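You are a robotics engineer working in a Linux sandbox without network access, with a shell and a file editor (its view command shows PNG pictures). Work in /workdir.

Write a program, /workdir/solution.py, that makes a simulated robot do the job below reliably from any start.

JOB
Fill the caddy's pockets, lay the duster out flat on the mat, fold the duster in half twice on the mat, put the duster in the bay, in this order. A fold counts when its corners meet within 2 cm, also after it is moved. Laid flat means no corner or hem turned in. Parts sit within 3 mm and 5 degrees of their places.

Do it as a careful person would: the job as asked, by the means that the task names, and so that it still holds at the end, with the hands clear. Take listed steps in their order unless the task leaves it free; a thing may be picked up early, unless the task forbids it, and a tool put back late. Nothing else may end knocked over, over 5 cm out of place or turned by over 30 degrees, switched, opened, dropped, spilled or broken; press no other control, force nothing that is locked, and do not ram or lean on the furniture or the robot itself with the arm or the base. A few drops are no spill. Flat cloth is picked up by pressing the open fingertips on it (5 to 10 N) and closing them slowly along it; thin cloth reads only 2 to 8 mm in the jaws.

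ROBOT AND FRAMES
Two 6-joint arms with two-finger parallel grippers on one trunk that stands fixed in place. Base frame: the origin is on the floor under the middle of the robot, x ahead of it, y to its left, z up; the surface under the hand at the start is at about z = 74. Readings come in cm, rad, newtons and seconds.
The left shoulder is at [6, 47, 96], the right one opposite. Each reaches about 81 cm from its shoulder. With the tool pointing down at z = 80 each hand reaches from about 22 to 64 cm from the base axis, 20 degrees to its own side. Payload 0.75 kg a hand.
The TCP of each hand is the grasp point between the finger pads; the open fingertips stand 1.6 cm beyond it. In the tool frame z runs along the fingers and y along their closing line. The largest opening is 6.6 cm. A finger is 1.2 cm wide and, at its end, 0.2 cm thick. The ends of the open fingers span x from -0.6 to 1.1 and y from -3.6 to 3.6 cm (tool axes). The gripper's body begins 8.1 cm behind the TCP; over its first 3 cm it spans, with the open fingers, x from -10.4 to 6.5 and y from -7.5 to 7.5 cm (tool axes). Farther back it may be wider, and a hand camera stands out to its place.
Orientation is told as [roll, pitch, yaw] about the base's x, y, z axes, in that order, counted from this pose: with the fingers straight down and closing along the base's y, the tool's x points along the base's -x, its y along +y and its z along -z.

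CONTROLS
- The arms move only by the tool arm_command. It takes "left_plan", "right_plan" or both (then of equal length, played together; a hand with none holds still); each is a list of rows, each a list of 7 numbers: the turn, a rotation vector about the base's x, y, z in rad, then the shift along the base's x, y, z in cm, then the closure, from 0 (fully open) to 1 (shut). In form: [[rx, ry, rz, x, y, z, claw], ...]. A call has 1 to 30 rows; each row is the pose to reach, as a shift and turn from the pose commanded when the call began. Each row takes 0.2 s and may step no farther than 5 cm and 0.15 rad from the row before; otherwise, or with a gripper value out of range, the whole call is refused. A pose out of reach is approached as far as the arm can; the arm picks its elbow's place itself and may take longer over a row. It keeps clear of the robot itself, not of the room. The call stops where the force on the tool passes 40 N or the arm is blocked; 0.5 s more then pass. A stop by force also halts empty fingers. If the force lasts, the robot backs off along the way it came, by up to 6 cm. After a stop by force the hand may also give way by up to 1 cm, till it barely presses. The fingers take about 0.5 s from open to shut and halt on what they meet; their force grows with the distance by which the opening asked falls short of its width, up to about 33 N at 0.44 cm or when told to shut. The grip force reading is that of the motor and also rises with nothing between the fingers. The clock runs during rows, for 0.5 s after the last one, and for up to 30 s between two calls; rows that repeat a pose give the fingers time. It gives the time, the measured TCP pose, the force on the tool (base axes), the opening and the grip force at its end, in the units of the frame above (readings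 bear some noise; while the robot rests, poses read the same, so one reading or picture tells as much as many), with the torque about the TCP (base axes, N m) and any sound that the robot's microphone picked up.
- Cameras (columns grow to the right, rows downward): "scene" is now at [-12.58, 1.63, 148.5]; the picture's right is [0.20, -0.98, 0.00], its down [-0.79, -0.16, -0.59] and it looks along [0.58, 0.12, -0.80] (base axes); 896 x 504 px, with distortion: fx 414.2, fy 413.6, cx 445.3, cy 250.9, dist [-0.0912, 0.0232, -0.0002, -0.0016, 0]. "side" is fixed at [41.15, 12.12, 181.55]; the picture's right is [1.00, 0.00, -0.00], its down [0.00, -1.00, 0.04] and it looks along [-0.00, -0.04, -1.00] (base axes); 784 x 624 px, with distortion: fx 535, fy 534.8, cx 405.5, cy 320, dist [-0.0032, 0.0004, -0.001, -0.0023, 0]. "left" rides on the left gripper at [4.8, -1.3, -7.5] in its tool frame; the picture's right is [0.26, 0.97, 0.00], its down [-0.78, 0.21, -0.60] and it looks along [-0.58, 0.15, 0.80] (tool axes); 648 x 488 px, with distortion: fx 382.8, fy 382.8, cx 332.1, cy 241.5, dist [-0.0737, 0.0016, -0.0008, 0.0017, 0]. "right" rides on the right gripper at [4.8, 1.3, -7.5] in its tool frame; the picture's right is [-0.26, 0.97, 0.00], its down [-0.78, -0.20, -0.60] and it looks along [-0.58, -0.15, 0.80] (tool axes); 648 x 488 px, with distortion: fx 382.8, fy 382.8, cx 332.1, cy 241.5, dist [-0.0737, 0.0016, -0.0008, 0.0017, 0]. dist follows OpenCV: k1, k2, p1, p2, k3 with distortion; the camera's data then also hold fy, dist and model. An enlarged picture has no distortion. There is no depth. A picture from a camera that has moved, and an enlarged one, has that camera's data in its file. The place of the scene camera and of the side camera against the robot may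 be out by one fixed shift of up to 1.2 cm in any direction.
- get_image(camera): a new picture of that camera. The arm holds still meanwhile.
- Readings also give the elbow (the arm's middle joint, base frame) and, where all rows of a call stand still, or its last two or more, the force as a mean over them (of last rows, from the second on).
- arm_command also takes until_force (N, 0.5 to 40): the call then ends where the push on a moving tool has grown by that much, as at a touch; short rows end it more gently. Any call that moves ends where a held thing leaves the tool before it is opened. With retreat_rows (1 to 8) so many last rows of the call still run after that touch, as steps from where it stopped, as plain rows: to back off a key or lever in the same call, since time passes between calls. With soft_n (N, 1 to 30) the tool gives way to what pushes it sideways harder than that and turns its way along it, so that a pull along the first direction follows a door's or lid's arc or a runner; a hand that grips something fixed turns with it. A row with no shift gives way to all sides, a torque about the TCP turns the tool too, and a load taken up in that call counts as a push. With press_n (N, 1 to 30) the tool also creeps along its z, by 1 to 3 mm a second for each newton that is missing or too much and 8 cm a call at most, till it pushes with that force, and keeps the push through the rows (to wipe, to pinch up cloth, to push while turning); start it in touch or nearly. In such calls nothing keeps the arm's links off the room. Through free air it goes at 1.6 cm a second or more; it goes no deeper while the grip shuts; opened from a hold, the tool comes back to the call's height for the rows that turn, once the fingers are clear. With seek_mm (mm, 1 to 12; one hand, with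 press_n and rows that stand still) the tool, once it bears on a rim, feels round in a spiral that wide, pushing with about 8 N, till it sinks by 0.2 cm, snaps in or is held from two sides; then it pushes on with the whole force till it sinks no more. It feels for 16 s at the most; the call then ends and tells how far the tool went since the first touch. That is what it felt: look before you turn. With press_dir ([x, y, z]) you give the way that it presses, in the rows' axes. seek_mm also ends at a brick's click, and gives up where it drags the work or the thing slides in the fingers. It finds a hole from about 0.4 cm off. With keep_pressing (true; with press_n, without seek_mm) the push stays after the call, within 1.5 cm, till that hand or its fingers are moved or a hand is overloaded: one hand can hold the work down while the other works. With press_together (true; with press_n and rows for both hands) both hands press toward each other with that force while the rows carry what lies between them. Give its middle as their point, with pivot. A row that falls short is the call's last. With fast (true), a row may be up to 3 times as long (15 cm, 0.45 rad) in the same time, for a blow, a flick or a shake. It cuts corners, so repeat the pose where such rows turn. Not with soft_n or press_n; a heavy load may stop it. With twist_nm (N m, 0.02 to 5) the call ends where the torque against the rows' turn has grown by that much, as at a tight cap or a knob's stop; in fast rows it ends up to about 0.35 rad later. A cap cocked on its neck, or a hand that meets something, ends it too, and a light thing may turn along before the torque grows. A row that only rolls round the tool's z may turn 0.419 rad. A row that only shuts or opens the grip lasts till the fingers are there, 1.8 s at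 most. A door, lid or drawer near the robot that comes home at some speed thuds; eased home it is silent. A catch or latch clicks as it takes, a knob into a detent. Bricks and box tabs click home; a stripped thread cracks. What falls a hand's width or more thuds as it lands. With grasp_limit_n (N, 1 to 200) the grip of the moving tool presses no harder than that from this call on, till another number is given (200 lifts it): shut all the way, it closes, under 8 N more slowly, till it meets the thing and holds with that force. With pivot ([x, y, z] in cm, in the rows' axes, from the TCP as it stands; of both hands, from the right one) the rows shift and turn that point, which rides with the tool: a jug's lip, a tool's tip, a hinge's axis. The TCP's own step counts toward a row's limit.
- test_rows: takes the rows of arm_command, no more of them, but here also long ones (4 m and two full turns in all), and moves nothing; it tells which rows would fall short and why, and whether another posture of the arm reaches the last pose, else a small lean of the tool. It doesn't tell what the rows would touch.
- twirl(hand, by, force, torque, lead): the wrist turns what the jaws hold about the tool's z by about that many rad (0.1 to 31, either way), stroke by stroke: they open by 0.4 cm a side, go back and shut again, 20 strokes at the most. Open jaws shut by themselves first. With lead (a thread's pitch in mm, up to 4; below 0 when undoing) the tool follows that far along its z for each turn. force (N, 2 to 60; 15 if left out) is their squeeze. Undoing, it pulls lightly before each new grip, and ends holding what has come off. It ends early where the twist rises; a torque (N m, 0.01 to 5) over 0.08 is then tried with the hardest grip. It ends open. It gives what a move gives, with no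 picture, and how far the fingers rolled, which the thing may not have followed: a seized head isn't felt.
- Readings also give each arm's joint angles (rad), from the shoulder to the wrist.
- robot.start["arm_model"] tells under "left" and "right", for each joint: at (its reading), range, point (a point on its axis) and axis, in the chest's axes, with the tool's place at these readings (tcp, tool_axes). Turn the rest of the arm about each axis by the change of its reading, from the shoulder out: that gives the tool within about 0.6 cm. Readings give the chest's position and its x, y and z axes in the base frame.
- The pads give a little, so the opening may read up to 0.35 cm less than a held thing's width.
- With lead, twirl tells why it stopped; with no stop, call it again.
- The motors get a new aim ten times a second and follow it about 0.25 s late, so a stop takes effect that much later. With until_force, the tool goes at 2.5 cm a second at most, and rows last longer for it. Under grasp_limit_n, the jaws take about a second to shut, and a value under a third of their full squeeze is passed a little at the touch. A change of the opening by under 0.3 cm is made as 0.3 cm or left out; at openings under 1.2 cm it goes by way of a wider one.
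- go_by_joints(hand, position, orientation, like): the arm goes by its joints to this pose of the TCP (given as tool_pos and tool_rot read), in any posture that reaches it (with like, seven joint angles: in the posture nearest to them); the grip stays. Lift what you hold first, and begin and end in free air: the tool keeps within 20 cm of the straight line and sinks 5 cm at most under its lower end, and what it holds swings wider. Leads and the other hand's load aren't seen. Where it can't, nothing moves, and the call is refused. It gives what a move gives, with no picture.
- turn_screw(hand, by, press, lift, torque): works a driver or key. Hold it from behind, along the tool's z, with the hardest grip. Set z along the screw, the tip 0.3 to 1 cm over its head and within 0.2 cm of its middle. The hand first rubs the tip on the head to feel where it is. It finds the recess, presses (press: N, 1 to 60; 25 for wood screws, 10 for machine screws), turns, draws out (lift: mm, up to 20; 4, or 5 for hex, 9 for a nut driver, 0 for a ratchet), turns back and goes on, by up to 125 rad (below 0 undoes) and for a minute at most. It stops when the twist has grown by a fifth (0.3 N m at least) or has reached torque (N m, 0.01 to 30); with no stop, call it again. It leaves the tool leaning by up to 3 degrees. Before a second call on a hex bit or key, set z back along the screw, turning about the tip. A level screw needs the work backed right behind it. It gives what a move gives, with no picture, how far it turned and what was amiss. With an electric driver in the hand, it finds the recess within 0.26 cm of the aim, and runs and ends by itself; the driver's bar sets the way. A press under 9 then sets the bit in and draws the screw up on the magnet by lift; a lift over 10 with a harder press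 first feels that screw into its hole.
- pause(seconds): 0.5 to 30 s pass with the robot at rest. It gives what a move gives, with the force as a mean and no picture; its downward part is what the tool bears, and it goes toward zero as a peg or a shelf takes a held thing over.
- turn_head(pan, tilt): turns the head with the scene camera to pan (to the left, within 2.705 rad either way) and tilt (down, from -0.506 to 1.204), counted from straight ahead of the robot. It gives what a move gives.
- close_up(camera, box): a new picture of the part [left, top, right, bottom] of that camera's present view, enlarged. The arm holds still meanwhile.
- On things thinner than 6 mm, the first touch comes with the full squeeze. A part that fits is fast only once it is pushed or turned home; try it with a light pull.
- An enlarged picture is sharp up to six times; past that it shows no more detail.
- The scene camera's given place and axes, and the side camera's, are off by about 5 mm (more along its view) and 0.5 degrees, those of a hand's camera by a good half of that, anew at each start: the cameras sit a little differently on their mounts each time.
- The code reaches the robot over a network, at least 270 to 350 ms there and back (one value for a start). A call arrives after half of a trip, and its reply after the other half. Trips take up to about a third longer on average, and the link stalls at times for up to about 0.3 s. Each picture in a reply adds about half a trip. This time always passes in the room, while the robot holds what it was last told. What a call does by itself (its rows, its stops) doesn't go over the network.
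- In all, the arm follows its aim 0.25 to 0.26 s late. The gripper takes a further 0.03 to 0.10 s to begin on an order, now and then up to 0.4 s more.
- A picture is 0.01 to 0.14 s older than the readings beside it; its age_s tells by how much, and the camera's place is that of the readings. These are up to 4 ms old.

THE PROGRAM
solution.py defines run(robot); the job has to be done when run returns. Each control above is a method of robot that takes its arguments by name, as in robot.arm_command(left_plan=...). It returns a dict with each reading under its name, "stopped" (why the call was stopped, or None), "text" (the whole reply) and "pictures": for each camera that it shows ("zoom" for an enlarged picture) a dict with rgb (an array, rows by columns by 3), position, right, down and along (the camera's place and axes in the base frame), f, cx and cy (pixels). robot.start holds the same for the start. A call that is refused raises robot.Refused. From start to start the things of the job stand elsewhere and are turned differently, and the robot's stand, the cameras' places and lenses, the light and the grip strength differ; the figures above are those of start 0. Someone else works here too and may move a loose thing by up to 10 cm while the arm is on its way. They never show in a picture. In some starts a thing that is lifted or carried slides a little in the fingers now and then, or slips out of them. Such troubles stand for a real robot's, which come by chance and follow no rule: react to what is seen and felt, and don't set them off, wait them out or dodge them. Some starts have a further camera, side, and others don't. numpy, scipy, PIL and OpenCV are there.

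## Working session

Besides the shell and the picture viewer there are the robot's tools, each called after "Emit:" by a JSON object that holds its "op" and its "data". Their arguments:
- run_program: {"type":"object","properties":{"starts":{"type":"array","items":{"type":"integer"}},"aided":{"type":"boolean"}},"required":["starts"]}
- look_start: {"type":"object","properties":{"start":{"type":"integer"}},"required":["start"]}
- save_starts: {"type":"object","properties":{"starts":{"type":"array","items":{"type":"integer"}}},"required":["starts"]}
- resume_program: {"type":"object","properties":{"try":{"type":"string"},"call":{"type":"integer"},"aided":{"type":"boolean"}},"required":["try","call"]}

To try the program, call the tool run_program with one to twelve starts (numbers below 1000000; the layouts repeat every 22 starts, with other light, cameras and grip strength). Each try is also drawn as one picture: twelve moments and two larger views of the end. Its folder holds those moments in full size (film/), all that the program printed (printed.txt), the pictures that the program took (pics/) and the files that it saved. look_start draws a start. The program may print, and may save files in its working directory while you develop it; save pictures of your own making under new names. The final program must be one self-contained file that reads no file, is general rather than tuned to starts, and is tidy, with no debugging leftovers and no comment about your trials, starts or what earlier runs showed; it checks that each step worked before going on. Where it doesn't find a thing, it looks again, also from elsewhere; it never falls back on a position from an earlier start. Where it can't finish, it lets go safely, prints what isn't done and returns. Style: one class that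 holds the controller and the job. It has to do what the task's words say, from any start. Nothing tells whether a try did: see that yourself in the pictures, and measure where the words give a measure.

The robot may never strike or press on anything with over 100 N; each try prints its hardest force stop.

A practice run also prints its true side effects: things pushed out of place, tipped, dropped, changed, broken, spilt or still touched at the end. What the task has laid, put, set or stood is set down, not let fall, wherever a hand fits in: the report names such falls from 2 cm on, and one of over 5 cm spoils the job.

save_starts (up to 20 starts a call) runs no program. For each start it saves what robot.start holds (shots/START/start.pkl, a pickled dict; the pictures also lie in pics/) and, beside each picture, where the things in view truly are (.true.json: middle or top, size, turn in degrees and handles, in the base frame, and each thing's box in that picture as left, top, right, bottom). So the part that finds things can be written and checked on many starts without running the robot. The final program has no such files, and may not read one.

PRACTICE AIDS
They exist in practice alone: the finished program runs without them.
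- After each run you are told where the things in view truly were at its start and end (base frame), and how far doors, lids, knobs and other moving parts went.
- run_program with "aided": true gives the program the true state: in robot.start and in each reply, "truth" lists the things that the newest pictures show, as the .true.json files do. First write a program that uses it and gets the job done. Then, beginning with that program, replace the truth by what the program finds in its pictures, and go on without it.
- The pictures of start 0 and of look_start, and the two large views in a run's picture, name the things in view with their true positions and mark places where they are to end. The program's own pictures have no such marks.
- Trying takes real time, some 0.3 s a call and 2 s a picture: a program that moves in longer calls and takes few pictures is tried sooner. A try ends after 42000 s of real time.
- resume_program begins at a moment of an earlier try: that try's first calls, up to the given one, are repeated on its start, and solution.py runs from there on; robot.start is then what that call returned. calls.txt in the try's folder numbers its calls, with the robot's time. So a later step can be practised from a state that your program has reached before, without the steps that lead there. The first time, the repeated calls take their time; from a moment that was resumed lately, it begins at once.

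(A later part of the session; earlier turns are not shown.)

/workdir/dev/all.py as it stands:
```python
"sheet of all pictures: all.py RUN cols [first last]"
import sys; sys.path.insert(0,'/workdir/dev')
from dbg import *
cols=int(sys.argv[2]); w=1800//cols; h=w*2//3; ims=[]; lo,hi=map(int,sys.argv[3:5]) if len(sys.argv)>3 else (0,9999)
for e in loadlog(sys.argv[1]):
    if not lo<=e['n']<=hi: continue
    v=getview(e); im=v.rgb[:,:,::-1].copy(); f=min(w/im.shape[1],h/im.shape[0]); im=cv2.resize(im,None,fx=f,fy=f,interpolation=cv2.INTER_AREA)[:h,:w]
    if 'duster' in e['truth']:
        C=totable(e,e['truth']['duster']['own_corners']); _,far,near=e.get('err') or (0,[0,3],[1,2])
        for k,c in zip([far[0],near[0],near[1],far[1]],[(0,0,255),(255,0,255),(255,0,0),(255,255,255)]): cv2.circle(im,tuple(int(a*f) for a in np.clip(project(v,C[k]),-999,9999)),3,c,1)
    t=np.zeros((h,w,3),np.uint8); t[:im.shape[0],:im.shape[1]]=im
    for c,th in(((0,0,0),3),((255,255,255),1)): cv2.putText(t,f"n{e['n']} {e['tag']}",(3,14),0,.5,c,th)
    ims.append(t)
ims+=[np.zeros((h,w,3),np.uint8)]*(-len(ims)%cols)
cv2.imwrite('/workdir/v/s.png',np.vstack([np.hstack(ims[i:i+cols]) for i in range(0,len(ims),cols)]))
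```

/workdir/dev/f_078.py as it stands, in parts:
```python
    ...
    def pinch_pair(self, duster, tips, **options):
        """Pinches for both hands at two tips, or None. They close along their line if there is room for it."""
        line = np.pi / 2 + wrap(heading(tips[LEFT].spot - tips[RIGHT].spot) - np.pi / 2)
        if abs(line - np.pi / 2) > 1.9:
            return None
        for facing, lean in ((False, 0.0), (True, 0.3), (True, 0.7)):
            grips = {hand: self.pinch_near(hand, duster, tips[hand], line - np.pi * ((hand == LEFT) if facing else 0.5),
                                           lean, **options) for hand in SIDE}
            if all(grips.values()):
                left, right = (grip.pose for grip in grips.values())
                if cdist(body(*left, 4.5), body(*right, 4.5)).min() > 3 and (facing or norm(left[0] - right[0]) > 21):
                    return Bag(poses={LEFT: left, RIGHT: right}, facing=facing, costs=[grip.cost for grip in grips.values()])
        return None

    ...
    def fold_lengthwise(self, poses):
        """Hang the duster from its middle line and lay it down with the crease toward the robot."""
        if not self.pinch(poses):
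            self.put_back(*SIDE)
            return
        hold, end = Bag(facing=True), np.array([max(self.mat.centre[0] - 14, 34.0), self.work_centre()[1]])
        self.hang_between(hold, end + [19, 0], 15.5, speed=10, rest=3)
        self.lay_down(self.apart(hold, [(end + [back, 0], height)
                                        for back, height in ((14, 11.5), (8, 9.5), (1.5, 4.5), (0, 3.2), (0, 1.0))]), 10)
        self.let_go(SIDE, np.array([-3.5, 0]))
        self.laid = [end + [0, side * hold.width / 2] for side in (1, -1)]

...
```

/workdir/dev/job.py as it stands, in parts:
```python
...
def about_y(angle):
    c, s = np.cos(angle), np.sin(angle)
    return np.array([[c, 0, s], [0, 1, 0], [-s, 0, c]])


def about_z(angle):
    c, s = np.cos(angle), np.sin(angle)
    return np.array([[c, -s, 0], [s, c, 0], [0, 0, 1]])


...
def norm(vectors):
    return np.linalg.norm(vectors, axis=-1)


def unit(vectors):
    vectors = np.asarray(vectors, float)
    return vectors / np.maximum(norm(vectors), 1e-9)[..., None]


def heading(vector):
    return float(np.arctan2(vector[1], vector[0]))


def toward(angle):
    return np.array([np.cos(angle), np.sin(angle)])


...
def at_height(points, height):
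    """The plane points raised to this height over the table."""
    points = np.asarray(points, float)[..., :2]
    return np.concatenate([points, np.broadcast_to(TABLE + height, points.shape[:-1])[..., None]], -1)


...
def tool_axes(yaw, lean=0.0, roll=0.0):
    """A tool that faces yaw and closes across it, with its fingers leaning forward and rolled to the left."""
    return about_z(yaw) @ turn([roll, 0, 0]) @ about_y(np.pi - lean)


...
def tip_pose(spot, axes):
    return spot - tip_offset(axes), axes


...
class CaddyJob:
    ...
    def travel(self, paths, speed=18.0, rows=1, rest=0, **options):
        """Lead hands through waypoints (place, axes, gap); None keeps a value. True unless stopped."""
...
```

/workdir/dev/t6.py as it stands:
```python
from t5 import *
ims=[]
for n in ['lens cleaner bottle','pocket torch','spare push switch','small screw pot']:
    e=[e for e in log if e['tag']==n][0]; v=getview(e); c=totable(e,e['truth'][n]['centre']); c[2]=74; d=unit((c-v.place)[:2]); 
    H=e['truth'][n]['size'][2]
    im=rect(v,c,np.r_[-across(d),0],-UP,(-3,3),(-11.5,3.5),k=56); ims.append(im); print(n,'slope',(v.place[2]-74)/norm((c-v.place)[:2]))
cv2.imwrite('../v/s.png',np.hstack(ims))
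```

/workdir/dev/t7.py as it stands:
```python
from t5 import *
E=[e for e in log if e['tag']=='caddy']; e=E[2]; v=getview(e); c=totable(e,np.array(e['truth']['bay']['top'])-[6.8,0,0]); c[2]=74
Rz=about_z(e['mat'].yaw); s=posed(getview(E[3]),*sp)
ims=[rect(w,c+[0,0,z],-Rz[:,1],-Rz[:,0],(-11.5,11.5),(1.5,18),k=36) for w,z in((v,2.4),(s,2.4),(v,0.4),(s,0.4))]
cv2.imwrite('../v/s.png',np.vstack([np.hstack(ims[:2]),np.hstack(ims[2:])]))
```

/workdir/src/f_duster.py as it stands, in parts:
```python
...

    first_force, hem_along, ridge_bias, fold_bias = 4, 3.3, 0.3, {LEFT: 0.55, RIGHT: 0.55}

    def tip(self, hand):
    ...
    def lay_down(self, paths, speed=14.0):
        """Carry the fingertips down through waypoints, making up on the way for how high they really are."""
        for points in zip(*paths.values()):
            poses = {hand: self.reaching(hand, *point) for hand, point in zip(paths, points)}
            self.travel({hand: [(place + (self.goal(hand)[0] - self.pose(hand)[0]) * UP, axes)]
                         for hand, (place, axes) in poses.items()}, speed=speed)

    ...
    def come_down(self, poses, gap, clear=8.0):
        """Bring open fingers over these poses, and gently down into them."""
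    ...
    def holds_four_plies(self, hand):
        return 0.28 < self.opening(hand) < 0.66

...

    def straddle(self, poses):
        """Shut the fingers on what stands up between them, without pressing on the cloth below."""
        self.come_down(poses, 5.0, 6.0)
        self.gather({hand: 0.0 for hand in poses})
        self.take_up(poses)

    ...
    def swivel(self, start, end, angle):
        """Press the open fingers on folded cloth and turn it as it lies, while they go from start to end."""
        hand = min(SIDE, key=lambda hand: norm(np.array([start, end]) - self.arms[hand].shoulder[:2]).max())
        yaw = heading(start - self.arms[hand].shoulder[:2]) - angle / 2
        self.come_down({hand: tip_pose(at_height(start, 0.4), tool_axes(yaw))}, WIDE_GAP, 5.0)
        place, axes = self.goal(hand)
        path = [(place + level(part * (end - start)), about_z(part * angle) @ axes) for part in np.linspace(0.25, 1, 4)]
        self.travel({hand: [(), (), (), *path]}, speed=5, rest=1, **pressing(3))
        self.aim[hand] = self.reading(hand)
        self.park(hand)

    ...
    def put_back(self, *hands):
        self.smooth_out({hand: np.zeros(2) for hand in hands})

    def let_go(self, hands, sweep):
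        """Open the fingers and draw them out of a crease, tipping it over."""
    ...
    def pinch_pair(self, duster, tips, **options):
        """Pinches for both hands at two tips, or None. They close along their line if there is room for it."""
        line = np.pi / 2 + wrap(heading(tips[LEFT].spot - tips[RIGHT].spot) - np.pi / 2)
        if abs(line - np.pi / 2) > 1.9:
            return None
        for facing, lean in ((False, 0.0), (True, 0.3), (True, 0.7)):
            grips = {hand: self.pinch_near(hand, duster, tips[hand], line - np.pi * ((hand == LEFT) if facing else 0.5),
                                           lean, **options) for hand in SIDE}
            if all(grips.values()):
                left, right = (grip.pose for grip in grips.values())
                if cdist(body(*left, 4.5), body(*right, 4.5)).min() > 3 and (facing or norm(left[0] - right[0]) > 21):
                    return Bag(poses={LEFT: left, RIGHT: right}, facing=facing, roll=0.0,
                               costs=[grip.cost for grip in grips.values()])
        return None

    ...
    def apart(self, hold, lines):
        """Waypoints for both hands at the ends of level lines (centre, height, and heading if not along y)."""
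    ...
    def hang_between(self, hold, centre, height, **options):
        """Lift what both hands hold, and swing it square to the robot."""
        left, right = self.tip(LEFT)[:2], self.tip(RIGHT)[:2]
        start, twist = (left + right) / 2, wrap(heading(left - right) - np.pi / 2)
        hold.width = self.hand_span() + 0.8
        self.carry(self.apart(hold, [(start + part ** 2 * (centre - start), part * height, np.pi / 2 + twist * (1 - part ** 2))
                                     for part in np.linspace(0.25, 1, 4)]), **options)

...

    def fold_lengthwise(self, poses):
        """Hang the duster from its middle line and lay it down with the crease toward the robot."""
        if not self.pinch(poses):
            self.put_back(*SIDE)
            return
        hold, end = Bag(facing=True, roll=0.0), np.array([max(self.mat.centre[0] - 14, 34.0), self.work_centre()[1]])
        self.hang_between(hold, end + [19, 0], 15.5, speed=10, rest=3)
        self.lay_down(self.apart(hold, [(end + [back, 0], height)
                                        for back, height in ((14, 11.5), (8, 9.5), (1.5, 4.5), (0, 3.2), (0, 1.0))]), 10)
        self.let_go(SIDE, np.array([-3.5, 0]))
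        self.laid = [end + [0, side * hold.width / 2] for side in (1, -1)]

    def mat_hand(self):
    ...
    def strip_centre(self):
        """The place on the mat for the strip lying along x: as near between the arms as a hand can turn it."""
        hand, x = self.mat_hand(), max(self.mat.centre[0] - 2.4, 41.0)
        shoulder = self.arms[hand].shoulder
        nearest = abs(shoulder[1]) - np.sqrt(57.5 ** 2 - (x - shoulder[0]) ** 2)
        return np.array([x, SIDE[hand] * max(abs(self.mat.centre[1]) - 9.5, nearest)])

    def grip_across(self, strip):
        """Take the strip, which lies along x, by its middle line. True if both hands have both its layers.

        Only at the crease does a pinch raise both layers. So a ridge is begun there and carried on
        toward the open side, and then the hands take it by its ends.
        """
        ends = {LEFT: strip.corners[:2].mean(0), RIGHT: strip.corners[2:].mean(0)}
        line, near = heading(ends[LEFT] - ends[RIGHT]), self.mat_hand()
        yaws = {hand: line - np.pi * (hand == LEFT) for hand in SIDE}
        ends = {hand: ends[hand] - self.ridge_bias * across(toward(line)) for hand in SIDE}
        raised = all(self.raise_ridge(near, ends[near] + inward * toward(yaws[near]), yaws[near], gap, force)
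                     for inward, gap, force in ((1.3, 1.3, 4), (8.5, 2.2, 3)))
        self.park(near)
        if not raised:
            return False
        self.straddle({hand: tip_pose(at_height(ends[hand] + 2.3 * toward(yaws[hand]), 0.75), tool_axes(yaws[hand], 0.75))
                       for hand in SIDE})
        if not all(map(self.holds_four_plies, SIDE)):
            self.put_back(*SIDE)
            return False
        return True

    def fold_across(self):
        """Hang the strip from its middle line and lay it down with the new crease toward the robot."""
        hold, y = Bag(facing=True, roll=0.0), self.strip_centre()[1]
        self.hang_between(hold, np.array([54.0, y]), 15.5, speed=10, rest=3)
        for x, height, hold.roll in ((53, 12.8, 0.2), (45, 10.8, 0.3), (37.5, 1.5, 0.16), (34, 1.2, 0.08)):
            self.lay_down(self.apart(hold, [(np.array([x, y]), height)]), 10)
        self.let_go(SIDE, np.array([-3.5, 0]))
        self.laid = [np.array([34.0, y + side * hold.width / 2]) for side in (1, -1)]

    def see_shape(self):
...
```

```bash
cd /workdir; cat dev/u1.py; cat solution.py; cat dev/build.py; cat dev/show.sh
```

```text
from pa import *
import traceback
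class U(P3):
    limit=6500; plan={}; far=None; done=False
    def has_time(s): return time.time()-s.t0<s.limit
    def corners(s): return s.to_table(s.truth['duster']['own_corners'])
    def spread_of(s): C=s.corners(); return norm(C[:,None]-C[None]).max()
    def err1(s,tag):
        C=s.corners(); E=[C[b]-C[a] for a,b in zip(s.far,s.near)]; s.log[-1]['err']=(tag,s.far,s.near); s.dump(); s.note('ERR',tag,*E,'top %.1f'%(s.truth['duster']['top_z']-74)); return max(map(norm,E))
    def err4(s,tag):
        "layers bottom to top, from the bottom one"
        C=s.corners(); o=C[s.order[0]]; s.log[-1]['err']=(tag,s.far,s.near); s.log[-1]['order']=s.order; s.dump()
        s.note('ERR',tag,'max %.1f'%s.spread_of(),'top %.1f'%(s.truth['duster']['top_z']-74),*[(C[k]-o)[:2] for k in s.order[1:]])
    def pic(s,tag,c,h=0.):
        s.tag='probe '+tag; s.scene(np.vstack([box(c,15,0.),box(c,11,h+1)])); s.err4(tag); s.tag=None
    def mid(s): return (s.tip(L)+s.tip(R_))[:2]/2
    def pinch(s,poses,*a,**k):
        ok=super().pinch(poses,*a,**k)
        if not ok: s.note('MISSED')
        return ok
    def open_further(s,d,passes): k=super().open_further(d,passes); s.note('PASS',k); return k
    def draw_along(s,h,spot,shift,*a):
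        ok=super().draw_along(h,spot,shift,*a); s.note('PASS',h,spot-s.mat.centre,shift,'draw' if ok else 'nodraw'); return ok
    def fold_lengthwise(s,poses):
        s.note('FOLD1',s.fold_bias); C=s.corners(); o=np.argsort(-C[:,0]); s.far=sorted(o[:2],key=lambda k:-C[k,1]); s.near=sorted(o[2:],key=lambda k:-C[k,1])
        a,b=(1,0) if s.mat_hand()==L else (0,1); s.order=[s.far[a],s.near[a],s.near[b],s.far[b]]
        super().fold_lengthwise(poses); s.pending='fold1'
    pending=None
    def see_shape(s):
        sh=super().see_shape(); tag,s.pending=s.pending,None
        if tag=='fold1': s.err1(tag); s.note('  strip',sh and (is_strip(sh),s.is_on_mat(sh)))
        elif tag: s.err4(tag)
        if tag=='fold2':
            s.note('  packet',sh and (is_packet(sh),s.is_on_mat(sh))); s.on_mat=s.spread_of()
            if s.spread_of()<7: s.hand_look(sh.centre,tag)
            if s.spread_of()>3 and is_packet(sh): s.note('  REJECTED by truth'); sh.stray=9
        return sh
    def hand_look(s,c,tag):
        h=s.mat_hand(); s.move(h,*s.viewpoint(h,c,(-13.5,3*SIDE[h],33)),FULL_GAP,speed=22,rest=3); s.tag='pkh '+tag; e=find_duster(s.glance(h),square(c,13),.4); s.tag=None; s.err4('hand'); s.park(h)
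        if e: s.note('  hand',e.shape.sides,e.shape.blunt,'%.2f %.2f'%(e.shape.stray,e.shape.skew))
    def swivel(s,*a): s.note('swivel',*a); super().swivel(*a); s.pending='turned'
    def straddle(s,P):
        if len(P)>1: s.pic('ridge',np.mean([p for p,_ in P.values()],0))
        super().straddle(P)
        if len(P)>1: s.pic('held',s.mid()); s.tag='hand held'; s.grab(R_ if s.mat_hand()==L else L); s.tag=None
    def grip_across(s,sh):
        s.note('FOLD2',s.ridge_bias); ok=super().grip_across(sh); s.note('  GRIP',ok); s.pending='nogrip'; return ok
    def hang_between(s,hold,c,z,**k):
        super().hang_between(hold,c,z,**k)
        if hold.width<14 and z<16: s.pic('hang',c,12.); s.note('   H',s.tip(R_)[2]-s.corners()[s.order,2],'width %.1f'%hold.width)
    def fold_across(s): super().fold_across(); s.pending='fold2'
    def scoop(s,p):
        ok=super().scoop(p); s.note('SCOOP',ok); s.pic('scoop',p.centre); s.pending='after scoop'; return ok
    def see_in_bay(s):
        s.tag='bay'; d=super().see_in_bay(); s.tag=None; s.err4('bay')
        if d: s.note('  bay',d.shape.sides,d.shape.blunt,'%.2f %.2f'%(d.shape.stray,d.shape.skew),is_packet(d.shape),d.centre-s.bay_centre(),'%.0f'%np.degrees(d.shape.yaw),'over %.1f'%(np.abs((d.outline-s.bay_centre())@s.caddy[1][:2,:2])-BAY_HALF).max(),'true',np.array(s.truth['duster']['centre'][:2])-s.truth['bay']['top'][:2] if 'bay' in s.truth else '')
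        return d
    def cycle(s):
        for bad in range(3):
            try:
                for p in iter(s.fold_twice,None):
                    if s.stow(p): s.pic('end',s.bay_centre()); s.note('RESULT mat %.1f bay %.1f'%(s.on_mat,s.spread_of())); return
                break
            except Exception:
                traceback.print_exc(file=s.out); s.out.flush(); s.travel({h:[(None,None,4.)] for h in SIDE}); s.park(*SIDE)
        s.note('RESULT none')
STARTS=[0,1,3,5,6,7,8,9,10,13,14,16]
def main(j):
    setup(j); j.note('PARTS',j.fill_caddy()); j.cycle()
def test(j):
    j.restore('/workdir/runs/052_start9/s227.pkl'); j.n=0; j.log=[]
    for k in('first_force','hem_along','limit','fold_bias'): vars(j).pop(k,None)
    j.limit=900; j.cycle()
import sys; sys.path.insert(0,'/workdir/dev')
from u1 import *
run=guarded(U,test)
import glob
src=''.join(open(f).read() for f in sorted(glob.glob('/workdir/src/[a-z]_*.py')))
open('/workdir/dev/job.py','w').write(src)
cd /workdir; date; R=$(ls runs | tail -1); echo $R; cut -c1-230 runs/$R/log.txt; python3 dev/all.py $R ${1:-3}
```

```bash
cd /workdir; sed -n 270,335p src/f_duster.py; cat src/b_cloth.py
```

```text
                hold.way = np.sign((duster.centre - a.spot) @ across(a.spot - b.spot))
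                if best is None or hold.merit > best.merit:
                    best = hold
        return best

    def best_single(self, duster, tips):
        """The tip that is most likely a corner, as a hand and its pinch."""
        for tip in sorted(tips, key=lambda tip: -tip.odds - 0.02 * norm(tip.spot - duster.centre)):
            for hand in SIDE:
                grip = self.pinch_near(hand, duster, tip, heading(tip.spot - self.arms[hand].shoulder[:2]))
                if grip:
                    return hand, grip.pose
        return None

    def apart(self, hold, lines):
        """Waypoints for both hands at the ends of level lines (centre, height, and heading if not along y)."""
        paths, lean = {hand: [] for hand in SIDE}, float(np.interp(hold.width, [12, 22], [0.75, 0.3]))
        for (centre, height, *line), hand in product(lines, SIDE):
            line = line[0] if line else np.pi / 2
            axes = tool_axes(line - np.pi * (hand == LEFT), lean) if hold.facing else tool_axes(line - np.pi / 2)
            paths[hand].append((centre + SIDE[hand] * hold.width / 2 * toward(line), height, about_y(-hold.roll) @ axes))
        return paths

    def hand_span(self):
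        return float(norm(self.tip(LEFT) - self.tip(RIGHT)))

    def hang_between(self, hold, centre, height, **options):
        """Lift what both hands hold, and swing it square to the robot."""
        left, right = self.tip(LEFT)[:2], self.tip(RIGHT)[:2]
        start, twist = (left + right) / 2, wrap(heading(left - right) - np.pi / 2)
        hold.width = self.hand_span() + 0.8
        self.carry(self.apart(hold, [(start + part ** 2 * (centre - start), part * height, np.pi / 2 + twist * (1 - part ** 2))
                                     for part in np.linspace(0.25, 1, 4)]), **options)

    def pull_taut(self, hold, centre, height):
        """Draw the hands apart till the cloth holds them back."""
        while hold.width < 42 and hold.width - self.hand_span() < 1.7 and all(map(self.holds_cloth, SIDE)):
            hold.width += 2.0
            self.carry(self.apart(hold, [(centre, height)]), rest=1)
        hold.width = self.hand_span() + 0.8

    def spread(self, duster, hold, way, on_mat):
        """Hang the duster between both hands and lay it down, moving this way along x."""
        if not self.pinch(hold.poses, 4.5 if hold.facing else 4.3, duster.centre):
            self.put_back(*SIDE)
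            return
        way = np.array([way, 0])
        self.hang_between(hold, self.work_centre(False) - 8 * way, 30.0)
        self.pull_taut(hold, self.work_centre(False) - 8 * way, 30.0)
        end = self.work_centre(on_mat) + (CLOTH / 2 - (6.0 if hold.facing else 1.8)) * way
        end[1] = max(end[1], self.mat.centre[1] - 25 + hold.width / 2)
        self.laid = [end + [0, side * hold.width / 2] for side in (1, -1)]
        self.carry(self.apart(hold, [(end - 31 * way, 28.0)]), rest=3)
        self.lay_down(self.apart(hold, [(end - 17 * way, 15.0), (end - 4.5 * way, 4.2)]))
        hold.width -= 0.0 if hold.facing else min(2.4, hold.width - 17.5)
        self.lay_down(self.apart(hold, [(end, 1.0)]))
        if hold.facing:
            self.smooth_out({hand: 2.6 * way for hand in SIDE})
        else:
            self.smooth_out({hand: 0.8 * way + [0, 2 * SIDE[hand]] for hand in SIDE}, 1.5)

    def trail(self, duster, hand, pose):
        """Hang the duster from one pinch, so that it untwists, and trail it across the bench."""
        if not self.pinch({hand: pose}, inward=duster.centre):
            self.park(hand)
            return


# ---------------------------------------------------------------- the duster

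CLOTH = 29.3
TIME_LIMIT = 3000.0
WIDE_GAP = 6.5
OUTLINE_STEP = 0.25
WAYS_TO_REACH = sorted(product(0.075 * np.arange(-3, 11), np.arange(0, 1.1, 0.06), (0, 0.1, 0.25)),
                       key=lambda way: np.dot(np.abs(way), [0.45, 1, 3]))
CORNER_WEIGHTS = [4.0, 0.8, -0.9, -3.0, -2.0, 1.9, -3.2]


def pressing(force):
    """The options of a move that bears down on the cloth with this force."""
    return {"press_n": force, "press_dir": [0, 0, -1]}


def yellowness(view):
    red, green, blue = np.moveaxis(colours(view).smooth, -1, 0)
    return (np.minimum(red, green) - blue - 1.5 * np.maximum(0.68 * red - green, 0)) / (red + green + blue + 25)


def find_duster(view, region, height=0.2):
    """The largest yellow patch within these corners, as an even, counter-clockwise outline at this height."""
    score = yellowness(view)
    inside = np.zeros(score.shape, np.uint8)
    rim = np.linspace(region, np.roll(region, -1, 0), 12, axis=1).reshape(-1, 2)
    cv2.fillPoly(inside, [project(view, at_height(rim, 1.0)).astype(np.int32)], 1)
    labels, count = ndimage.label((score > 0.095) & (inside > 0))
    if not count:
        return None
    patch = labels == np.bincount(labels[labels > 0]).argmax()
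    mask = ndimage.binary_dilation(patch, iterations=4) & (score > 0.45 * np.median(score[patch]))
    pixels = max(cv2.findContours(mask.astype(np.uint8), cv2.RETR_EXTERNAL, cv2.CHAIN_APPROX_NONE)[0], key=len)[:, 0]
    spots = ndimage.gaussian_filter1d(on_level(view, pixels, height)[:, :2], 1.5, axis=0, mode="wrap")
    area = cv2.contourArea(spots.astype(np.float32), True)
    if abs(area) < 60:
        return None
    spots = np.vstack([spots, spots[:1]])[::int(np.sign(area))]
    run = np.r_[0, np.cumsum(norm(np.diff(spots, axis=0)))]
    outline = np.stack([np.interp(np.arange(0, run[-1], OUTLINE_STEP), run, row) for row in spots.T], -1)
    moments = cv2.moments(outline.astype(np.float32))
    return Bag(outline=outline, area=abs(area), view=view, whole=bool(in_picture(view, pixels).all()),
               shape=fit_shape(outline), centre=np.array([moments["m10"], moments["m01"]]) / moments["m00"])


def depth_in(outline, points):
    """How far plane points lie inside an outline; below zero outside."""
    flat = np.reshape(points, (-1, 2))
    distances = cdist(flat, outline)
    nearest = distances.argmin(1)
    inward = across(np.roll(outline, -2, 0) - np.roll(outline, 2, 0))[nearest]
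    return (distances.min(1) * np.sign(np.sum((flat - outline[nearest]) * inward, -1))).reshape(np.shape(points)[:-1])


def bends(outline, reach):
    """How far the outline turns left at each point, between chords of this length."""
    steps = int(round(reach / OUTLINE_STEP))
    before, after = outline - np.roll(outline, steps, 0), np.roll(outline, -steps, 0) - outline
    return np.arctan2(np.sum(across(before) * after, -1), np.sum(before * after, -1))


def bulge(outline, first, last):
    """How far the outline strays from its chord between two of its points."""
    run = np.roll(outline, -first, 0)[:(last - first) % len(outline) + 1]
    return float(np.abs((run - run[0]) @ across(unit(run[-1] - run[0]))).max())


def cloth_near(duster, spot, radius, step):
    """Pixels of the cloth round a spot, clear of its outline."""
    offsets = np.mgrid[-radius:radius:step, -radius:radius:step].reshape(2, -1).T
    points = spot + offsets[norm(offsets) < radius]
    depth = depth_in(duster.outline, points)
    return project(duster.view, at_height(points[depth >= min(0.35, depth.max())], 0.2))


def lightness(view):
    smooth = colours(view).smooth
    return cv2.GaussianBlur(np.log(smooth[..., 0] + smooth[..., 1] + 10), (0, 0), 0.6)


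def outline_tips(duster, laid):
    """The points of the outline, each with the odds that it is one of the duster's own corners.

    A corner is crisp and evenly lit, and lies far from where the duster was last held. The end of
    a fold is blunt, has a grey sheen, or has an inner edge running into it.
    """
    outline, light = duster.outline, lightness(duster.view)
    slope, yellow = np.hypot(*np.gradient(light)), yellowness(duster.view)
    whole = cloth_near(duster, duster.centre, 20, 0.7)
    plain_slope, plain_yellow = (np.median(sample(image, whole, 0)) for image in (slope, yellow))
    trailing = np.zeros(len(outline)) if laid is None else cdist(outline, np.linspace(*laid, 30)).min(1)
    fine, middle = bends(outline, 0.5), bends(outline, 2.0)
    sharp = bends(outline, 0.75) + middle
    tips = []
    for index in np.nonzero((sharp == ndimage.maximum_filter1d(sharp, 19, mode="wrap")) & (middle > 0.5))[0]:
        close, wide = (cloth_near(duster, outline[index], radius, 0.2) for radius in (2.0, 4.0))
        rough = np.ptp(np.percentile(sample(light, wide, 0), [3, 97]))
        signs = [min(fine[index], 1.3), min(middle[index], 1.6),
                 np.log(np.percentile(sample(slope, close, 0), 97) / plain_slope + 0.01),
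                 1 - np.percentile(sample(yellow, close, 0), 5) / plain_yellow, rough,
                 trailing[index] / max(trailing.max(), 1), 1]
        tips.append(Bag(index=int(index), spot=outline[index], rough=rough, signs=signs,
                        odds=float(1 / (1 + np.exp(-np.dot(CORNER_WEIGHTS, signs))))))
    return tips


def pair_merit(duster, a, b):
    """What a pass from two tips is worth: most when they are the ends of one hem."""
    length = norm(a.spot - b.spot)
    strays = min(bulge(duster.outline, a.index, b.index), bulge(duster.outline, b.index, a.index))
    hem = np.exp(-(strays / 2.0) ** 2) * min(length / 27, 1) ** 2 * (length < CLOTH + 2)
    both, neither = a.odds * b.odds, (1 - a.odds) * (1 - b.odds)
    return (both * (0.85 + 0.15 * hem if length < CLOTH + 2 else 0.55)
            + (1 - both - neither) * (0.3 + 0.4 * hem) + neither * 0.15)


def fit_rectangle(outline):
    """The rectangle that follows most of an outline."""
    centre, size, angle = cv2.minAreaRect(outline.astype(np.float32))
    yaw = wrap(np.radians(angle), np.pi / 2)
    size = size if abs(wrap(np.radians(angle), np.pi)) <= np.pi / 4 else size[::-1]
    a = least_squares(lambda a: (np.abs((outline - a[:2]) @ about_z(a[4])[:2, :2]) - a[2:4]).max(1),
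                      np.r_[centre, np.array(size) / 2, yaw], loss="soft_l1", f_scale=0.15).x
    return Bag(centre=a[:2], size=2 * a[2:4], yaw=a[4])


def fit_side(outline, start, end):
    """The line, as a point and a direction, that the outline follows midway between these two points."""
    along = (outline - start) @ unit(end - start) / norm(end - start)
    aside = (outline - start) @ across(unit(end - start))
    near = (np.abs(along - 0.5) < 0.34) & (np.abs(aside) < 4)
    if near.sum() >= 8:
        line = least_squares(lambda a: a[0] + a[1] * along[near] - aside[near], [0, 0], loss="soft_l1", f_scale=0.15).x
        start, end = np.array([start, end]) + np.cumsum(line)[:, None] * across(unit(end - start))
    return start, unit(end - start)


def fit_shape(outline):
    """The four straight sides of an outline. Corners run far left, near left, near right, far right."""
    shape = fit_rectangle(outline)
    box = square(shape.centre, shape.size / 2, shape.yaw)
    lines = [fit_side(outline, *ends) for ends in zip(box, np.roll(box, -1, 0))]
    shape.corners = np.array([a + u * np.linalg.lstsq(np.stack([u, -v], 1), b - a, rcond=None)[0][0]
                              for (a, u), (b, v) in zip(lines[-1:] + lines[:-1], lines)])
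    sides = np.roll(shape.corners, -1, 0) - shape.corners
    shape.sides, shape.blunt = norm(sides), cdist(shape.corners, outline).min(1)
    shape.skew = float(np.abs(np.sum(unit(sides) * unit(np.roll(sides, 1, 0)), 1)).max())
    shape.stray = float(np.abs(np.min([(outline - a) @ across(u) for a, u in lines], 0)).max())
    return shape


def has_shape(shape, depth, width, within):
    """Whether a shape is a whole rectangle of about this size along x and along y."""
    errors = np.r_[shape.sides - [depth, width, depth, width], shape.blunt, shape.stray, 7 * shape.skew]
    return bool(np.abs(errors).max() < within)


def is_flat(shape):
    return has_shape(shape, CLOTH, CLOTH, 1.15)


def is_strip(shape):
    return has_shape(shape, CLOTH / 2, CLOTH, 1.8)


def is_packet(shape):
    return has_shape(shape, CLOTH / 2 + 0.5, CLOTH / 2, 2.6)


def bisector(shape, corner):
    """The way from a corner into the shape."""
    return unit(unit(np.roll(shape.corners, -corner, 0)[[1, -1]] - shape.corners[corner]).sum(0))


def standing_corner(duster, shape):
    """Which corner of an otherwise open duster stands up, as its shaded face shows, or None."""
    if np.abs(shape.sides - CLOTH).max() > 1.6 or np.sort(shape.blunt)[1] > 1.15:
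        return None
    light = lightness(duster.view)
    plain = np.median(sample(light, cloth_near(duster, duster.centre, 20, 0.7), 0))
    for corner in np.argsort(-shape.blunt):
        near = cloth_near(duster, shape.corners[corner] + (shape.blunt[corner] + 0.8) * bisector(shape, corner), 2.6, 0.15)
        if 1.15 <= shape.blunt[corner] < 3.2 and np.percentile(sample(light, near, 0), 2) < plain - 0.08:
            return int(corner)
    return None
```

```bash
cd /workdir; cat src/d_ctrl.py; cat dev/pa.py | head -120
```

```text
# ---------------------------------------------------------------- the job

class CaddyJob:
    """The controller of the two arms and the cameras, and the job that they do."""

    def __init__(self, robot):
        self.robot = robot
        self.state = robot.start
        chest = np.array(self.state["chest position"], float)
        self.arms = {hand: arm_shape(self.state["arm_model"][hand], chest, SIDE[hand]) for hand in SIDE}
        self.aim = {hand: self.reading(hand) for hand in SIDE}
        self.gap = {hand: self.state[hand + "_opening"] for hand in SIDE}
        self.frame = {name: view_of(picture) for name, picture in self.state["pictures"].items()}
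        self.scene_fix = (np.eye(3), np.zeros(3))
        self.shots = {hand: [] for hand in SIDE}
        self.mat = None
        self.caddy = None
        self.found = {}
        self.doubted = set()
        self.handled = Counter()
        self.laid = None
        self.dice = np.random.default_rng(0)

    # ------------------------------------------------------------ moving

    def call(self, control, **arguments):
        reply = getattr(self.robot, control)(**arguments)
        if "left_tool_pos" in reply:
            self.state = reply
        return reply

    def note(self, text):
        print(text)

    def reading(self, hand):
        return (np.array(self.state[hand + "_tool_pos"], float),
                Rotation.from_euler("xyz", self.state[hand + "_tool_rot"]).as_matrix() @ DOWNWARD)

    def pose(self, hand):
        """Where the tool really is."""
        return true_pose(self.arms[hand], *self.reading(hand))

    def goal(self, hand):
        """Where the tool is told to be; it trails this by friction and load."""
        return true_pose(self.arms[hand], *self.aim[hand])

    def opening(self, hand):
        return self.state[hand + "_opening"]

    def travel(self, paths, speed=18.0, rows=1, rest=0, **options):
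        """Lead hands through waypoints (place, axes, gap); None keeps a value. True unless stopped."""
        route = [{hand: (*self.goal(hand), self.gap[hand]) for hand in paths}]
        for points in zip(*paths.values()):
            ends = {hand: [old if new is None else new for old, new in zip(route[-1][hand], (*point, None, None, None))]
                    for hand, point in zip(paths, points)}
            route += rows_between(self.arms, route[-1], ends, speed * ROW_TIME, 0.13, rows)
        plan, last = [], {hand: (*self.aim[hand], self.gap[hand]) for hand in paths}
        for row in route[1:]:
            ends = {hand: (*motor_pose(self.arms[hand], place, axes), gap) for hand, (place, axes, gap) in row.items()}
            plan += rows_between(self.arms, last, ends, 4.9, 0.146, 1)
            last = ends
        plan += plan[-1:] * rest
        return all(self.play(plan[first:first + 30], options) for first in range(0, len(plan), 30))

    def play(self, rows, options):
        plans = {hand + "_plan": [] for hand in rows[0]}
        for row in rows:
            for hand, (place, axes, gap) in row.items():
                change = np.r_[turn_of(axes @ self.aim[hand][1].T), place - self.aim[hand][0]]
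                plans[hand + "_plan"].append([*change.tolist(), float(np.clip(1 - gap / FULL_GAP, 0, 1))])
        reply = self.call("arm_command", **plans, **options)
        stopped = reply["stopped"] or "out of reach" in reply["text"]
        if stopped:
            self.call("pause", seconds=0.5)
        for hand, (place, axes, gap) in rows[-1].items():
            self.aim[hand] = self.reading(hand) if stopped else (place, axes)
            self.gap[hand] = gap
        return not stopped

    def move(self, hand, place=None, axes=None, gap=None, **options):
        return self.travel({hand: [(place, axes, gap)]}, **options)

    def shift(self, hand, offset, **options):
        return self.move(hand, self.goal(hand)[0] + offset, **options)

    def making_up(self, hand, pose):
        """The command for a pose, with what the tool now lacks of its command added."""
        now, goal = self.pose(hand), self.goal(hand)
        return goal[0] + pose[0] - now[0], pose[1] @ now[1].T @ goal[1]

    def steer(self, hand, pose, **options):
        return self.move(hand, *self.making_up(hand, pose), rest=1, **options)

    def park(self, *hands):
        """Take hands up and out of the scene camera's view of the table."""
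        paths = {}
        for hand in hands:
            place, axes = self.goal(hand)
            home = self.arms[hand].shoulder + [24.0, 6.0 * SIDE[hand], 6.0]
            above = np.r_[place[:2], max(place[2], TABLE + 15)]
            paths[hand] = [(above, axes), (), (home, tool_axes(0.0), FULL_GAP)]
        self.travel(paths, speed=22, rest=1)
        for hand in hands:
            if norm(self.reading(hand)[0] - self.aim[hand][0]) > 1.2:
                self.call("pause", seconds=0.5)
                self.aim[hand] = self.reading(hand)

    # ------------------------------------------------------------ looking

    def grab(self, camera, box=None):
        if box is None:
            self.frame[camera] = view_of(self.call("get_image", camera=camera)["pictures"][camera])
            return self.frame[camera]
        return view_of(self.call("close_up", camera=camera, box=box)["pictures"]["zoom"])

    def levelled(self, view):
        rotation, shift = self.scene_fix
        return posed(view, view.place + shift, rotation @ view.axes)

    def scene(self, points=None):
        """A picture of the scene camera: all of its view, or enlarged round these points."""
        if points is None:
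            return self.levelled(self.grab("scene"))
        whole = self.levelled(self.frame["scene"])
        pixels = project(whole, points).reshape(-1, 2)
        size = np.array(whole.rgb.shape[1::-1])
        low = np.clip(pixels.min(0), 0, size - 40)
        high = np.clip(pixels.max(0), low + 39, size)
        return self.levelled(self.grab("scene", [int(value) for value in np.r_[low, high]]))

    def shoot(self, hand):
        return Bag(view=self.grab(hand), reading=self.reading(hand))

    def glance(self, hand):
        return hand_view(self.arms[hand], self.shoot(hand))

    # ------------------------------------------------------------ calibrating

    def find_table(self):
        """Face the mat and level the scene camera on it."""
        for pan, tilt in ((-0.1, 0.9), (0.4, 0.8), (-0.6, 0.8), (0.0, 0.6)):
            self.call("turn_head", pan=pan, tilt=tilt)
            self.call("pause", seconds=0.5)
            self.mat = find_mat(self.scene())
            if self.mat is None:
                continue
            view = self.scene(at_height(square(self.mat.centre, 22), 0.0))
            found = align_to_mat(view, self.mat, at_height(self.mat.centre, 0.0), True)
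            if found:
                self.scene_fix = (found[0].axes @ view.axes.T, found[0].place - view.place)
                return True
        return False

    def mat_viewpoints(self, hand, count):
        """Poses, as unlike one another as can be, from which the hand's camera sees the mat."""
        arm, rng, poses = self.arms[hand], np.random.default_rng(0), []
        for _ in range(4000):
            place = at_height(self.mat.centre + rng.uniform([-22, -40], [12, 40]), rng.uniform(17, 27))
            axes = tool_axes(heading(place - arm.shoulder) + rng.uniform(-1.3, 1.3), rng.uniform(-0.3, 0.7))
            sight = axes @ [-0.45, 0, 0.89]
            spot = place[:2] - sight[:2] * (place[2] - TABLE + 3) / sight[2]
            if (np.abs(spot - self.mat.centre).max() < 14 and place[0] > 27 and place[1] * SIDE[hand] > -14
                    and reaches(arm, place, axes, 1.5)):
                poses.append((place, axes))
        angles = np.array([inverse(arm, *pose) for pose in poses]) * [2, 1, 1, 1, 1, 0.6]
        chosen = [int(norm(angles - np.median(angles, 0)).argmin())]
        while len(chosen) < count:
            chosen.append(int(norm(angles[:, None] - angles[chosen]).min(1).argmax()))
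        order = chosen[:1]
        while len(order) < count:
            order.append(min(set(chosen) - set(order), key=lambda k: norm(angles[k] - angles[order[-1]])))
        return [poses[k] for k in order]

    def refit_arm(self, hand):
        """Find the joint offsets, base shift and camera mount that explain all pictures of the mat."""
        arm, shots = self.arms[hand], self.shots[hand]
        doubt = np.repeat([0.04, 0.04, 0.9, 0.3, 0.006], 3)

        def residuals(errors):
            parts = [errors / doubt]
            for shot in shots:
                view = hand_view(arm, shot, errors)
                parts += [turn_of(view.axes @ shot.true.axes.T) / 0.0015, (view.place - shot.true.place) / 0.06]
            return np.concatenate(parts)

        fit = least_squares(residuals, arm.errors, loss="soft_l1", f_scale=2.0, x_scale=doubt)
        arm.errors = fit.x
        return float(np.median(np.abs(fit.fun[15:])))

    def calibrate(self, hand):
        arm = self.arms[hand]
        for place, axes in self.mat_viewpoints(hand, 8):
            self.move(hand, place, axes, FULL_GAP, speed=22, rest=3)
            shot = self.shoot(hand)
            found = align_to_mat(hand_view(arm, shot), self.mat, self.pose(hand)[0], len(self.shots[hand]) < 3)
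            if found:
                shot.true = found[0]
                self.shots[hand].append(shot)
                spread = self.refit_arm(hand)
        return len(self.shots[hand]) >= 5 and spread < 1.5
from cl3 import *
TN=dict(zip([p.name for p in PARTS],['small screw pot','spare push switch','spare lock relay','fuse case','pocket torch','pocket line tester','lens cleaner bottle']))
class P3(D3):
    def tr(s,p):
        t=s.truth.get(TN[p.name]); return t and f"true {s.to_table(t['centre'])[:2]} foot {t['foot_top_z'][0]-74:.1f} yaw {t['yaw']} tilt {t['tilt']}"
    def survey(s):
        s.tag='survey'; ok=super().survey(); s.log[-1]['found']=dict(s.found); s.log[-1]['caddy']=s.caddy; s.dump(); s.save(f's{s.n}.pkl')
        s.note('SURVEY',''.join('S' if s.is_seated(p) else '-' if p.name not in s.found else 'u' if s.found[p.name][1][2,2]>.9 else 'F' for p in PARTS),s.caddy and s.caddy[0][:2])
        for p in PARTS:
            t=s.truth.get(TN[p.name])
            if t and (p.name not in s.found or t['tilt']>3 or norm(placed(s.found[p.name],p.height/2*UP)-s.to_table(t['centre']))>.3): s.note('   !!',p.name,s.found.get(p.name,[0])[0],s.tr(p))
        return ok
    def move_part(s,pl):
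        s.note('MOVE',pl.part.name,pl.hand,'seat' if pl.rim else 'aside',f'cost {pl.cost:.1f} lean {np.degrees(np.arcsin(-pl.grip[1][2,0])):.0f} w {pl.width}',s.found[pl.part.name][0][:2],pl.target[0][:2]); s.tag='pick '+pl.part.name; super().move_part(pl)
    def pick(s,pl):
        h=super().pick(pl); s.note('  picked',h,pl.held and pl.held[0]-undone(pl.grip)[0],s.opening(pl.hand),s.tr(pl.part)); s.tag='put '+pl.part.name; return h
    def check_hold(s,pl,v):
        held=pl.held; h=super().check_hold(pl,v); s.log[-1].update(held=held,held2=pl.held,caddy=s.caddy,hand=pl.hand); s.dump(); return h
    def put(s,pl,*a):
        ok=super().put(pl,*a); s.note('  put',ok,s.opening(pl.hand)); return ok
    def recognise(s,v,h):
        old=set(s.found); super().recognise(v,h)
        if s.log[-1]['cam']!='scene': s.note('  handlook',set(s.found)-old)
```

```bash
cd /workdir; python3 - <<'E'
import re
p='src/f_duster.py'; s=open(p).read()
def rep(a,b):
    global s
    assert s.count(a)==1,(s.count(a),a); s=s.replace(a,b)
rep("    first_force, hem_along, ridge_bias, fold_bias = 4, 3.3, 0.3, {LEFT: 0.55, RIGHT: 0.55}\n",
"""    first_force, hem_along, ridge_bias, fold_bias = 4, 3.3, 0.1, {LEFT: 0.17, RIGHT: 0.17}
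    bites = ((1.3, 1.3, 4), (8.5, 2.2, 3))
    lay_path = ((14, 11.5, 0), (8, 9.5, 0), (1.5, 4.5, 0), (0, 3.2, 0), (0, 1.0, 0))
""")
rep('''    def straddle(self, poses):
        """Shut the fingers on what stands up between them, without pressing on the cloth below."""
        self.come_down(poses, 5.0, 6.0)
''','''    def straddle(self, poses, gap=5.0, clear=6.0):
        """Shut the fingers on what stands up between them, without pressing on the cloth below."""
        self.come_down(poses, gap, clear)
''')
rep('''        yaw = heading(start - self.arms[hand].shoulder[:2]) - angle / 2
        self.come_down({hand: tip_pose(at_height(start, 0.4), tool_axes(yaw))}, WIDE_GAP, 5.0)
''','''        out = start - self.arms[hand].shoulder[:2]
        nearer = np.clip(norm(out) - 55.8, 0, 3) * unit(out)
        start, end = start - nearer, end - about_z(angle)[:2, :2] @ nearer
        self.come_down({hand: tip_pose(at_height(start, 0.4), tool_axes(heading(out) - angle / 2))}, WIDE_GAP, 5.0)
''')
rep('''        self.lay_down(self.apart(hold, [(end + [back, 0], height)
                                        for back, height in ((14, 11.5), (8, 9.5), (1.5, 4.5), (0, 3.2), (0, 1.0))]), 10)
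        self.let_go(SIDE, np.array([-3.5, 0]))
        self.laid = [end + [0, side * hold.width / 2] for side in (1, -1)]
''','''        self.lay_folded(hold, end, self.lay_path)
''')
rep('''    def fold_lengthwise(self, poses):
''','''    def lay_folded(self, hold, end, path):
        """Draw the hanging halves toward the robot and down, through (distance from the end, height, roll)."""
        for back, height, roll in path:
            self.lay_down(self.apart(hold, [(end + [back, 0], height)], roll), 10)
        self.let_go(SIDE, np.array([-3.5, 0]))
        self.laid = [end + [0, side * hold.width / 2] for side in (1, -1)]

    def fold_lengthwise(self, poses):
''')
rep("hold, end = Bag(facing=True, roll=0.0), np.array([max(","hold, end = Bag(facing=True), np.array([max(")
rep("    def apart(self, hold, lines):","    def apart(self, hold, lines, roll=0.0):")
rep("about_y(-hold.roll) @ axes","about_y(-roll) @ axes")
rep("facing=facing, roll=0.0,\n                               costs=","facing=facing, costs=")
rep("np.sqrt(57.5 ** 2","np.sqrt(56.5 ** 2")
rep('''        hold, y = Bag(facing=True, roll=0.0), self.strip_centre()[1]
        self.hang_between(hold, np.array([54.0, y]), 15.5, speed=10, rest=3)
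        for x, height, hold.roll in ((53, 12.8, 0.2), (45, 10.8, 0.3), (37.5, 1.5, 0.16), (34, 1.2, 0.08)):
            self.lay_down(self.apart(hold, [(np.array([x, y]), height)]), 10)
        self.let_go(SIDE, np.array([-3.5, 0]))
        self.laid = [np.array([34.0, y + side * hold.width / 2]) for side in (1, -1)]
''','''        hold, end = Bag(facing=True), np.array([34.0, np.clip(0, self.mat.centre[1] - 9.5, self.mat.centre[1] + 9.5)])
        self.hang_between(hold, end + [20, 0], 15.5, speed=10, rest=3)
        self.lay_folded(hold, end, ((19, 12.8, 0.2), (11, 10.8, 0.3), (3.5, 1.5, 0.16), (0, 1.2, 0.08)))
''')
rep('''                     for inward, gap, force in ((1.3, 1.3, 4), (8.5, 2.2, 3)))''','''                     for inward, gap, force in self.bites)''')
rep('''        self.straddle({hand: tip_pose(at_height(ends[hand] + 2.3 * toward(yaws[hand]), 0.75), tool_axes(yaws[hand], 0.75))
                       for hand in SIDE})
        if not all(map(self.holds_four_plies, SIDE)):
            self.put_back(*SIDE)
            return False
        return True
''','''        loose = list(SIDE)
        for open_side, aside, gap, clear in ((2.4, 0.0, 5.0, 6.0), (3.4, 0.8, 3.6, 1.5), (2.4, -0.8, 3.6, 1.5)):
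            self.travel({hand: [(None, None, gap)] for hand in loose})
            spots = {hand: ends[hand] + about_z(yaws[hand])[:2, :2] @ [1.7 if hand == near else open_side, aside]
                     for hand in loose}
            self.straddle({hand: tip_pose(at_height(spots[hand], 0.75), tool_axes(yaws[hand], 0.75)) for hand in loose},
                          gap, clear)
            loose = [hand for hand in SIDE if not self.holds_four_plies(hand)]
            if not loose:
                return True
        self.put_back(*SIDE)
        return False
''')
open(p,'w').write(s)
E
grep -n "roll" src/f_duster.py | head -30; cat /tmp/t6.py; cat /tmp/t7.py
```

```text
20:    def stance(self, hand, spot, yaw, lean=0.0, gap=4.5, roll=0.0):
24:            pose = tip_pose(spot, tool_axes(yaw, tried, roll))
287:    def apart(self, hold, lines, roll=0.0):
293:            paths[hand].append((centre + SIDE[hand] * hold.width / 2 * toward(line), height, about_y(-roll) @ axes))
404:        for home in np.linspace(rim, np.roll(rim, -1, 0), 6, endpoint=False).reshape(-1, 2):
448:        """Draw the hanging halves toward the robot and down, through (distance from the end, height, roll)."""
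449:        for back, height, roll in path:
450:            self.lay_down(self.apart(hold, [(end + [back, 0], height)], roll), 10)
541:        pose = self.stance(RIGHT, at_height(packet.corners[2:].mean(0) + 0.75 * inward, 0.4), packet.yaw, gap=gap, roll=0.05)
import sys; sys.path.insert(0,'/workdir/dev')
from fake import *
from u1 import *
for n in [0,1,7,6,14,9,10]:
    r=Fake(n,[]); os.makedirs(f'/tmp/f_start{n}',exist_ok=True); os.chdir(f'/tmp/f_start{n}'); j=CaddyJob(r)
    j.mat,j.scene_fix,errs,_=pickle.load(open(f'/workdir/cache/{n}.pkl','rb'))
    for h in SIDE: j.arms[h].errors=errs[h]
    j.caddy=(at_height(j.mat.centre+[-.8,-46.5],0.),np.eye(3)); c=j.strip_centre(); m=j.mat_hand()
    print(n,j.mat.centre,c,[j.arms[h].shoulder for h in SIDE])
    for d in (6,-1.2):
        p=j.stance(m,at_height(c+[0,SIDE[m]*d],.4),-SIDE[m]*np.pi/2,gap=6.5); print('  ridge lean',p and np.arcsin(-p[1][2,0]).round(2),end='')
    print('  straddle',[reaches(j.arms[h],*tip_pose(at_height(c+[0,5*SIDE[h]],.75),tool_axes(-SIDE[h]*np.pi/2,.75))) for h in SIDE])
    hold=Bag(facing=True,width=10.8,roll=0.)
    for x,z,hold.roll in ((54,15.5,0),(53,12.8,.2),(45,10.8,.3),(37.5,1.5,.2),(34,1.2,.12)):
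        P=j.apart(hold,[(np.array([x,c[1]]),z)]); Q={h:j.reaching(h,*P[h][0]) for h in SIDE}
        print('   ',x,[(round(float(norm(turn_of(Q[h][1]@P[h][0][2].T))),2),round(float(norm(Q[h][0]+tip_offset(Q[h][1])-at_height(*P[h][0][:2]))),1)) for h in SIDE],'%.1f'%cdist(body(*Q[L],0.),body(*Q[R_],0.)).min(),end='')
    t=np.minimum(c,[44,6.5]); p=j.stance(R_,at_height(t+[0,-6.6],.4),0.,gap=4.1,roll=.05); print('\n  scoop lean',p and np.arcsin(-p[1][2,0]).round(2),'view',j.viewpoint(R_,j.bay_centre(),(-13.5,-3,33))[0], j.viewpoint(m,np.array([40,c[1]]),(-13.5,-3,33))[0])
import sys; sys.path.insert(0,'/workdir/dev')
from fake import *
from u1 import *
j,r,E=fake(U,9,'077_start9',[13]); j.caddy=pickle.load(open('/workdir/runs/077_start9/s13.pkl','rb'))['caddy']; j.far=[0,1]; j.near=[3,2]; j.order=[0,3,2,1]
sh=j.see_shape(); j.quarter_turn(sh,1,j.strip_centre()); j.grip_across(sh); j.fold_across(); r.pics=[E[58]]; sh=j.see_shape(); j.scoop(sh); j.lay_in_bay(sh); r.pics=[E[76]]; print(j.is_stowed())
print(''.join(l.split(']',1)[1][:190].rstrip()+'\n' for l in open('log.txt') if not any(w in l for w in('saved','quad','LOOK','pair','at r','turned'))))
```

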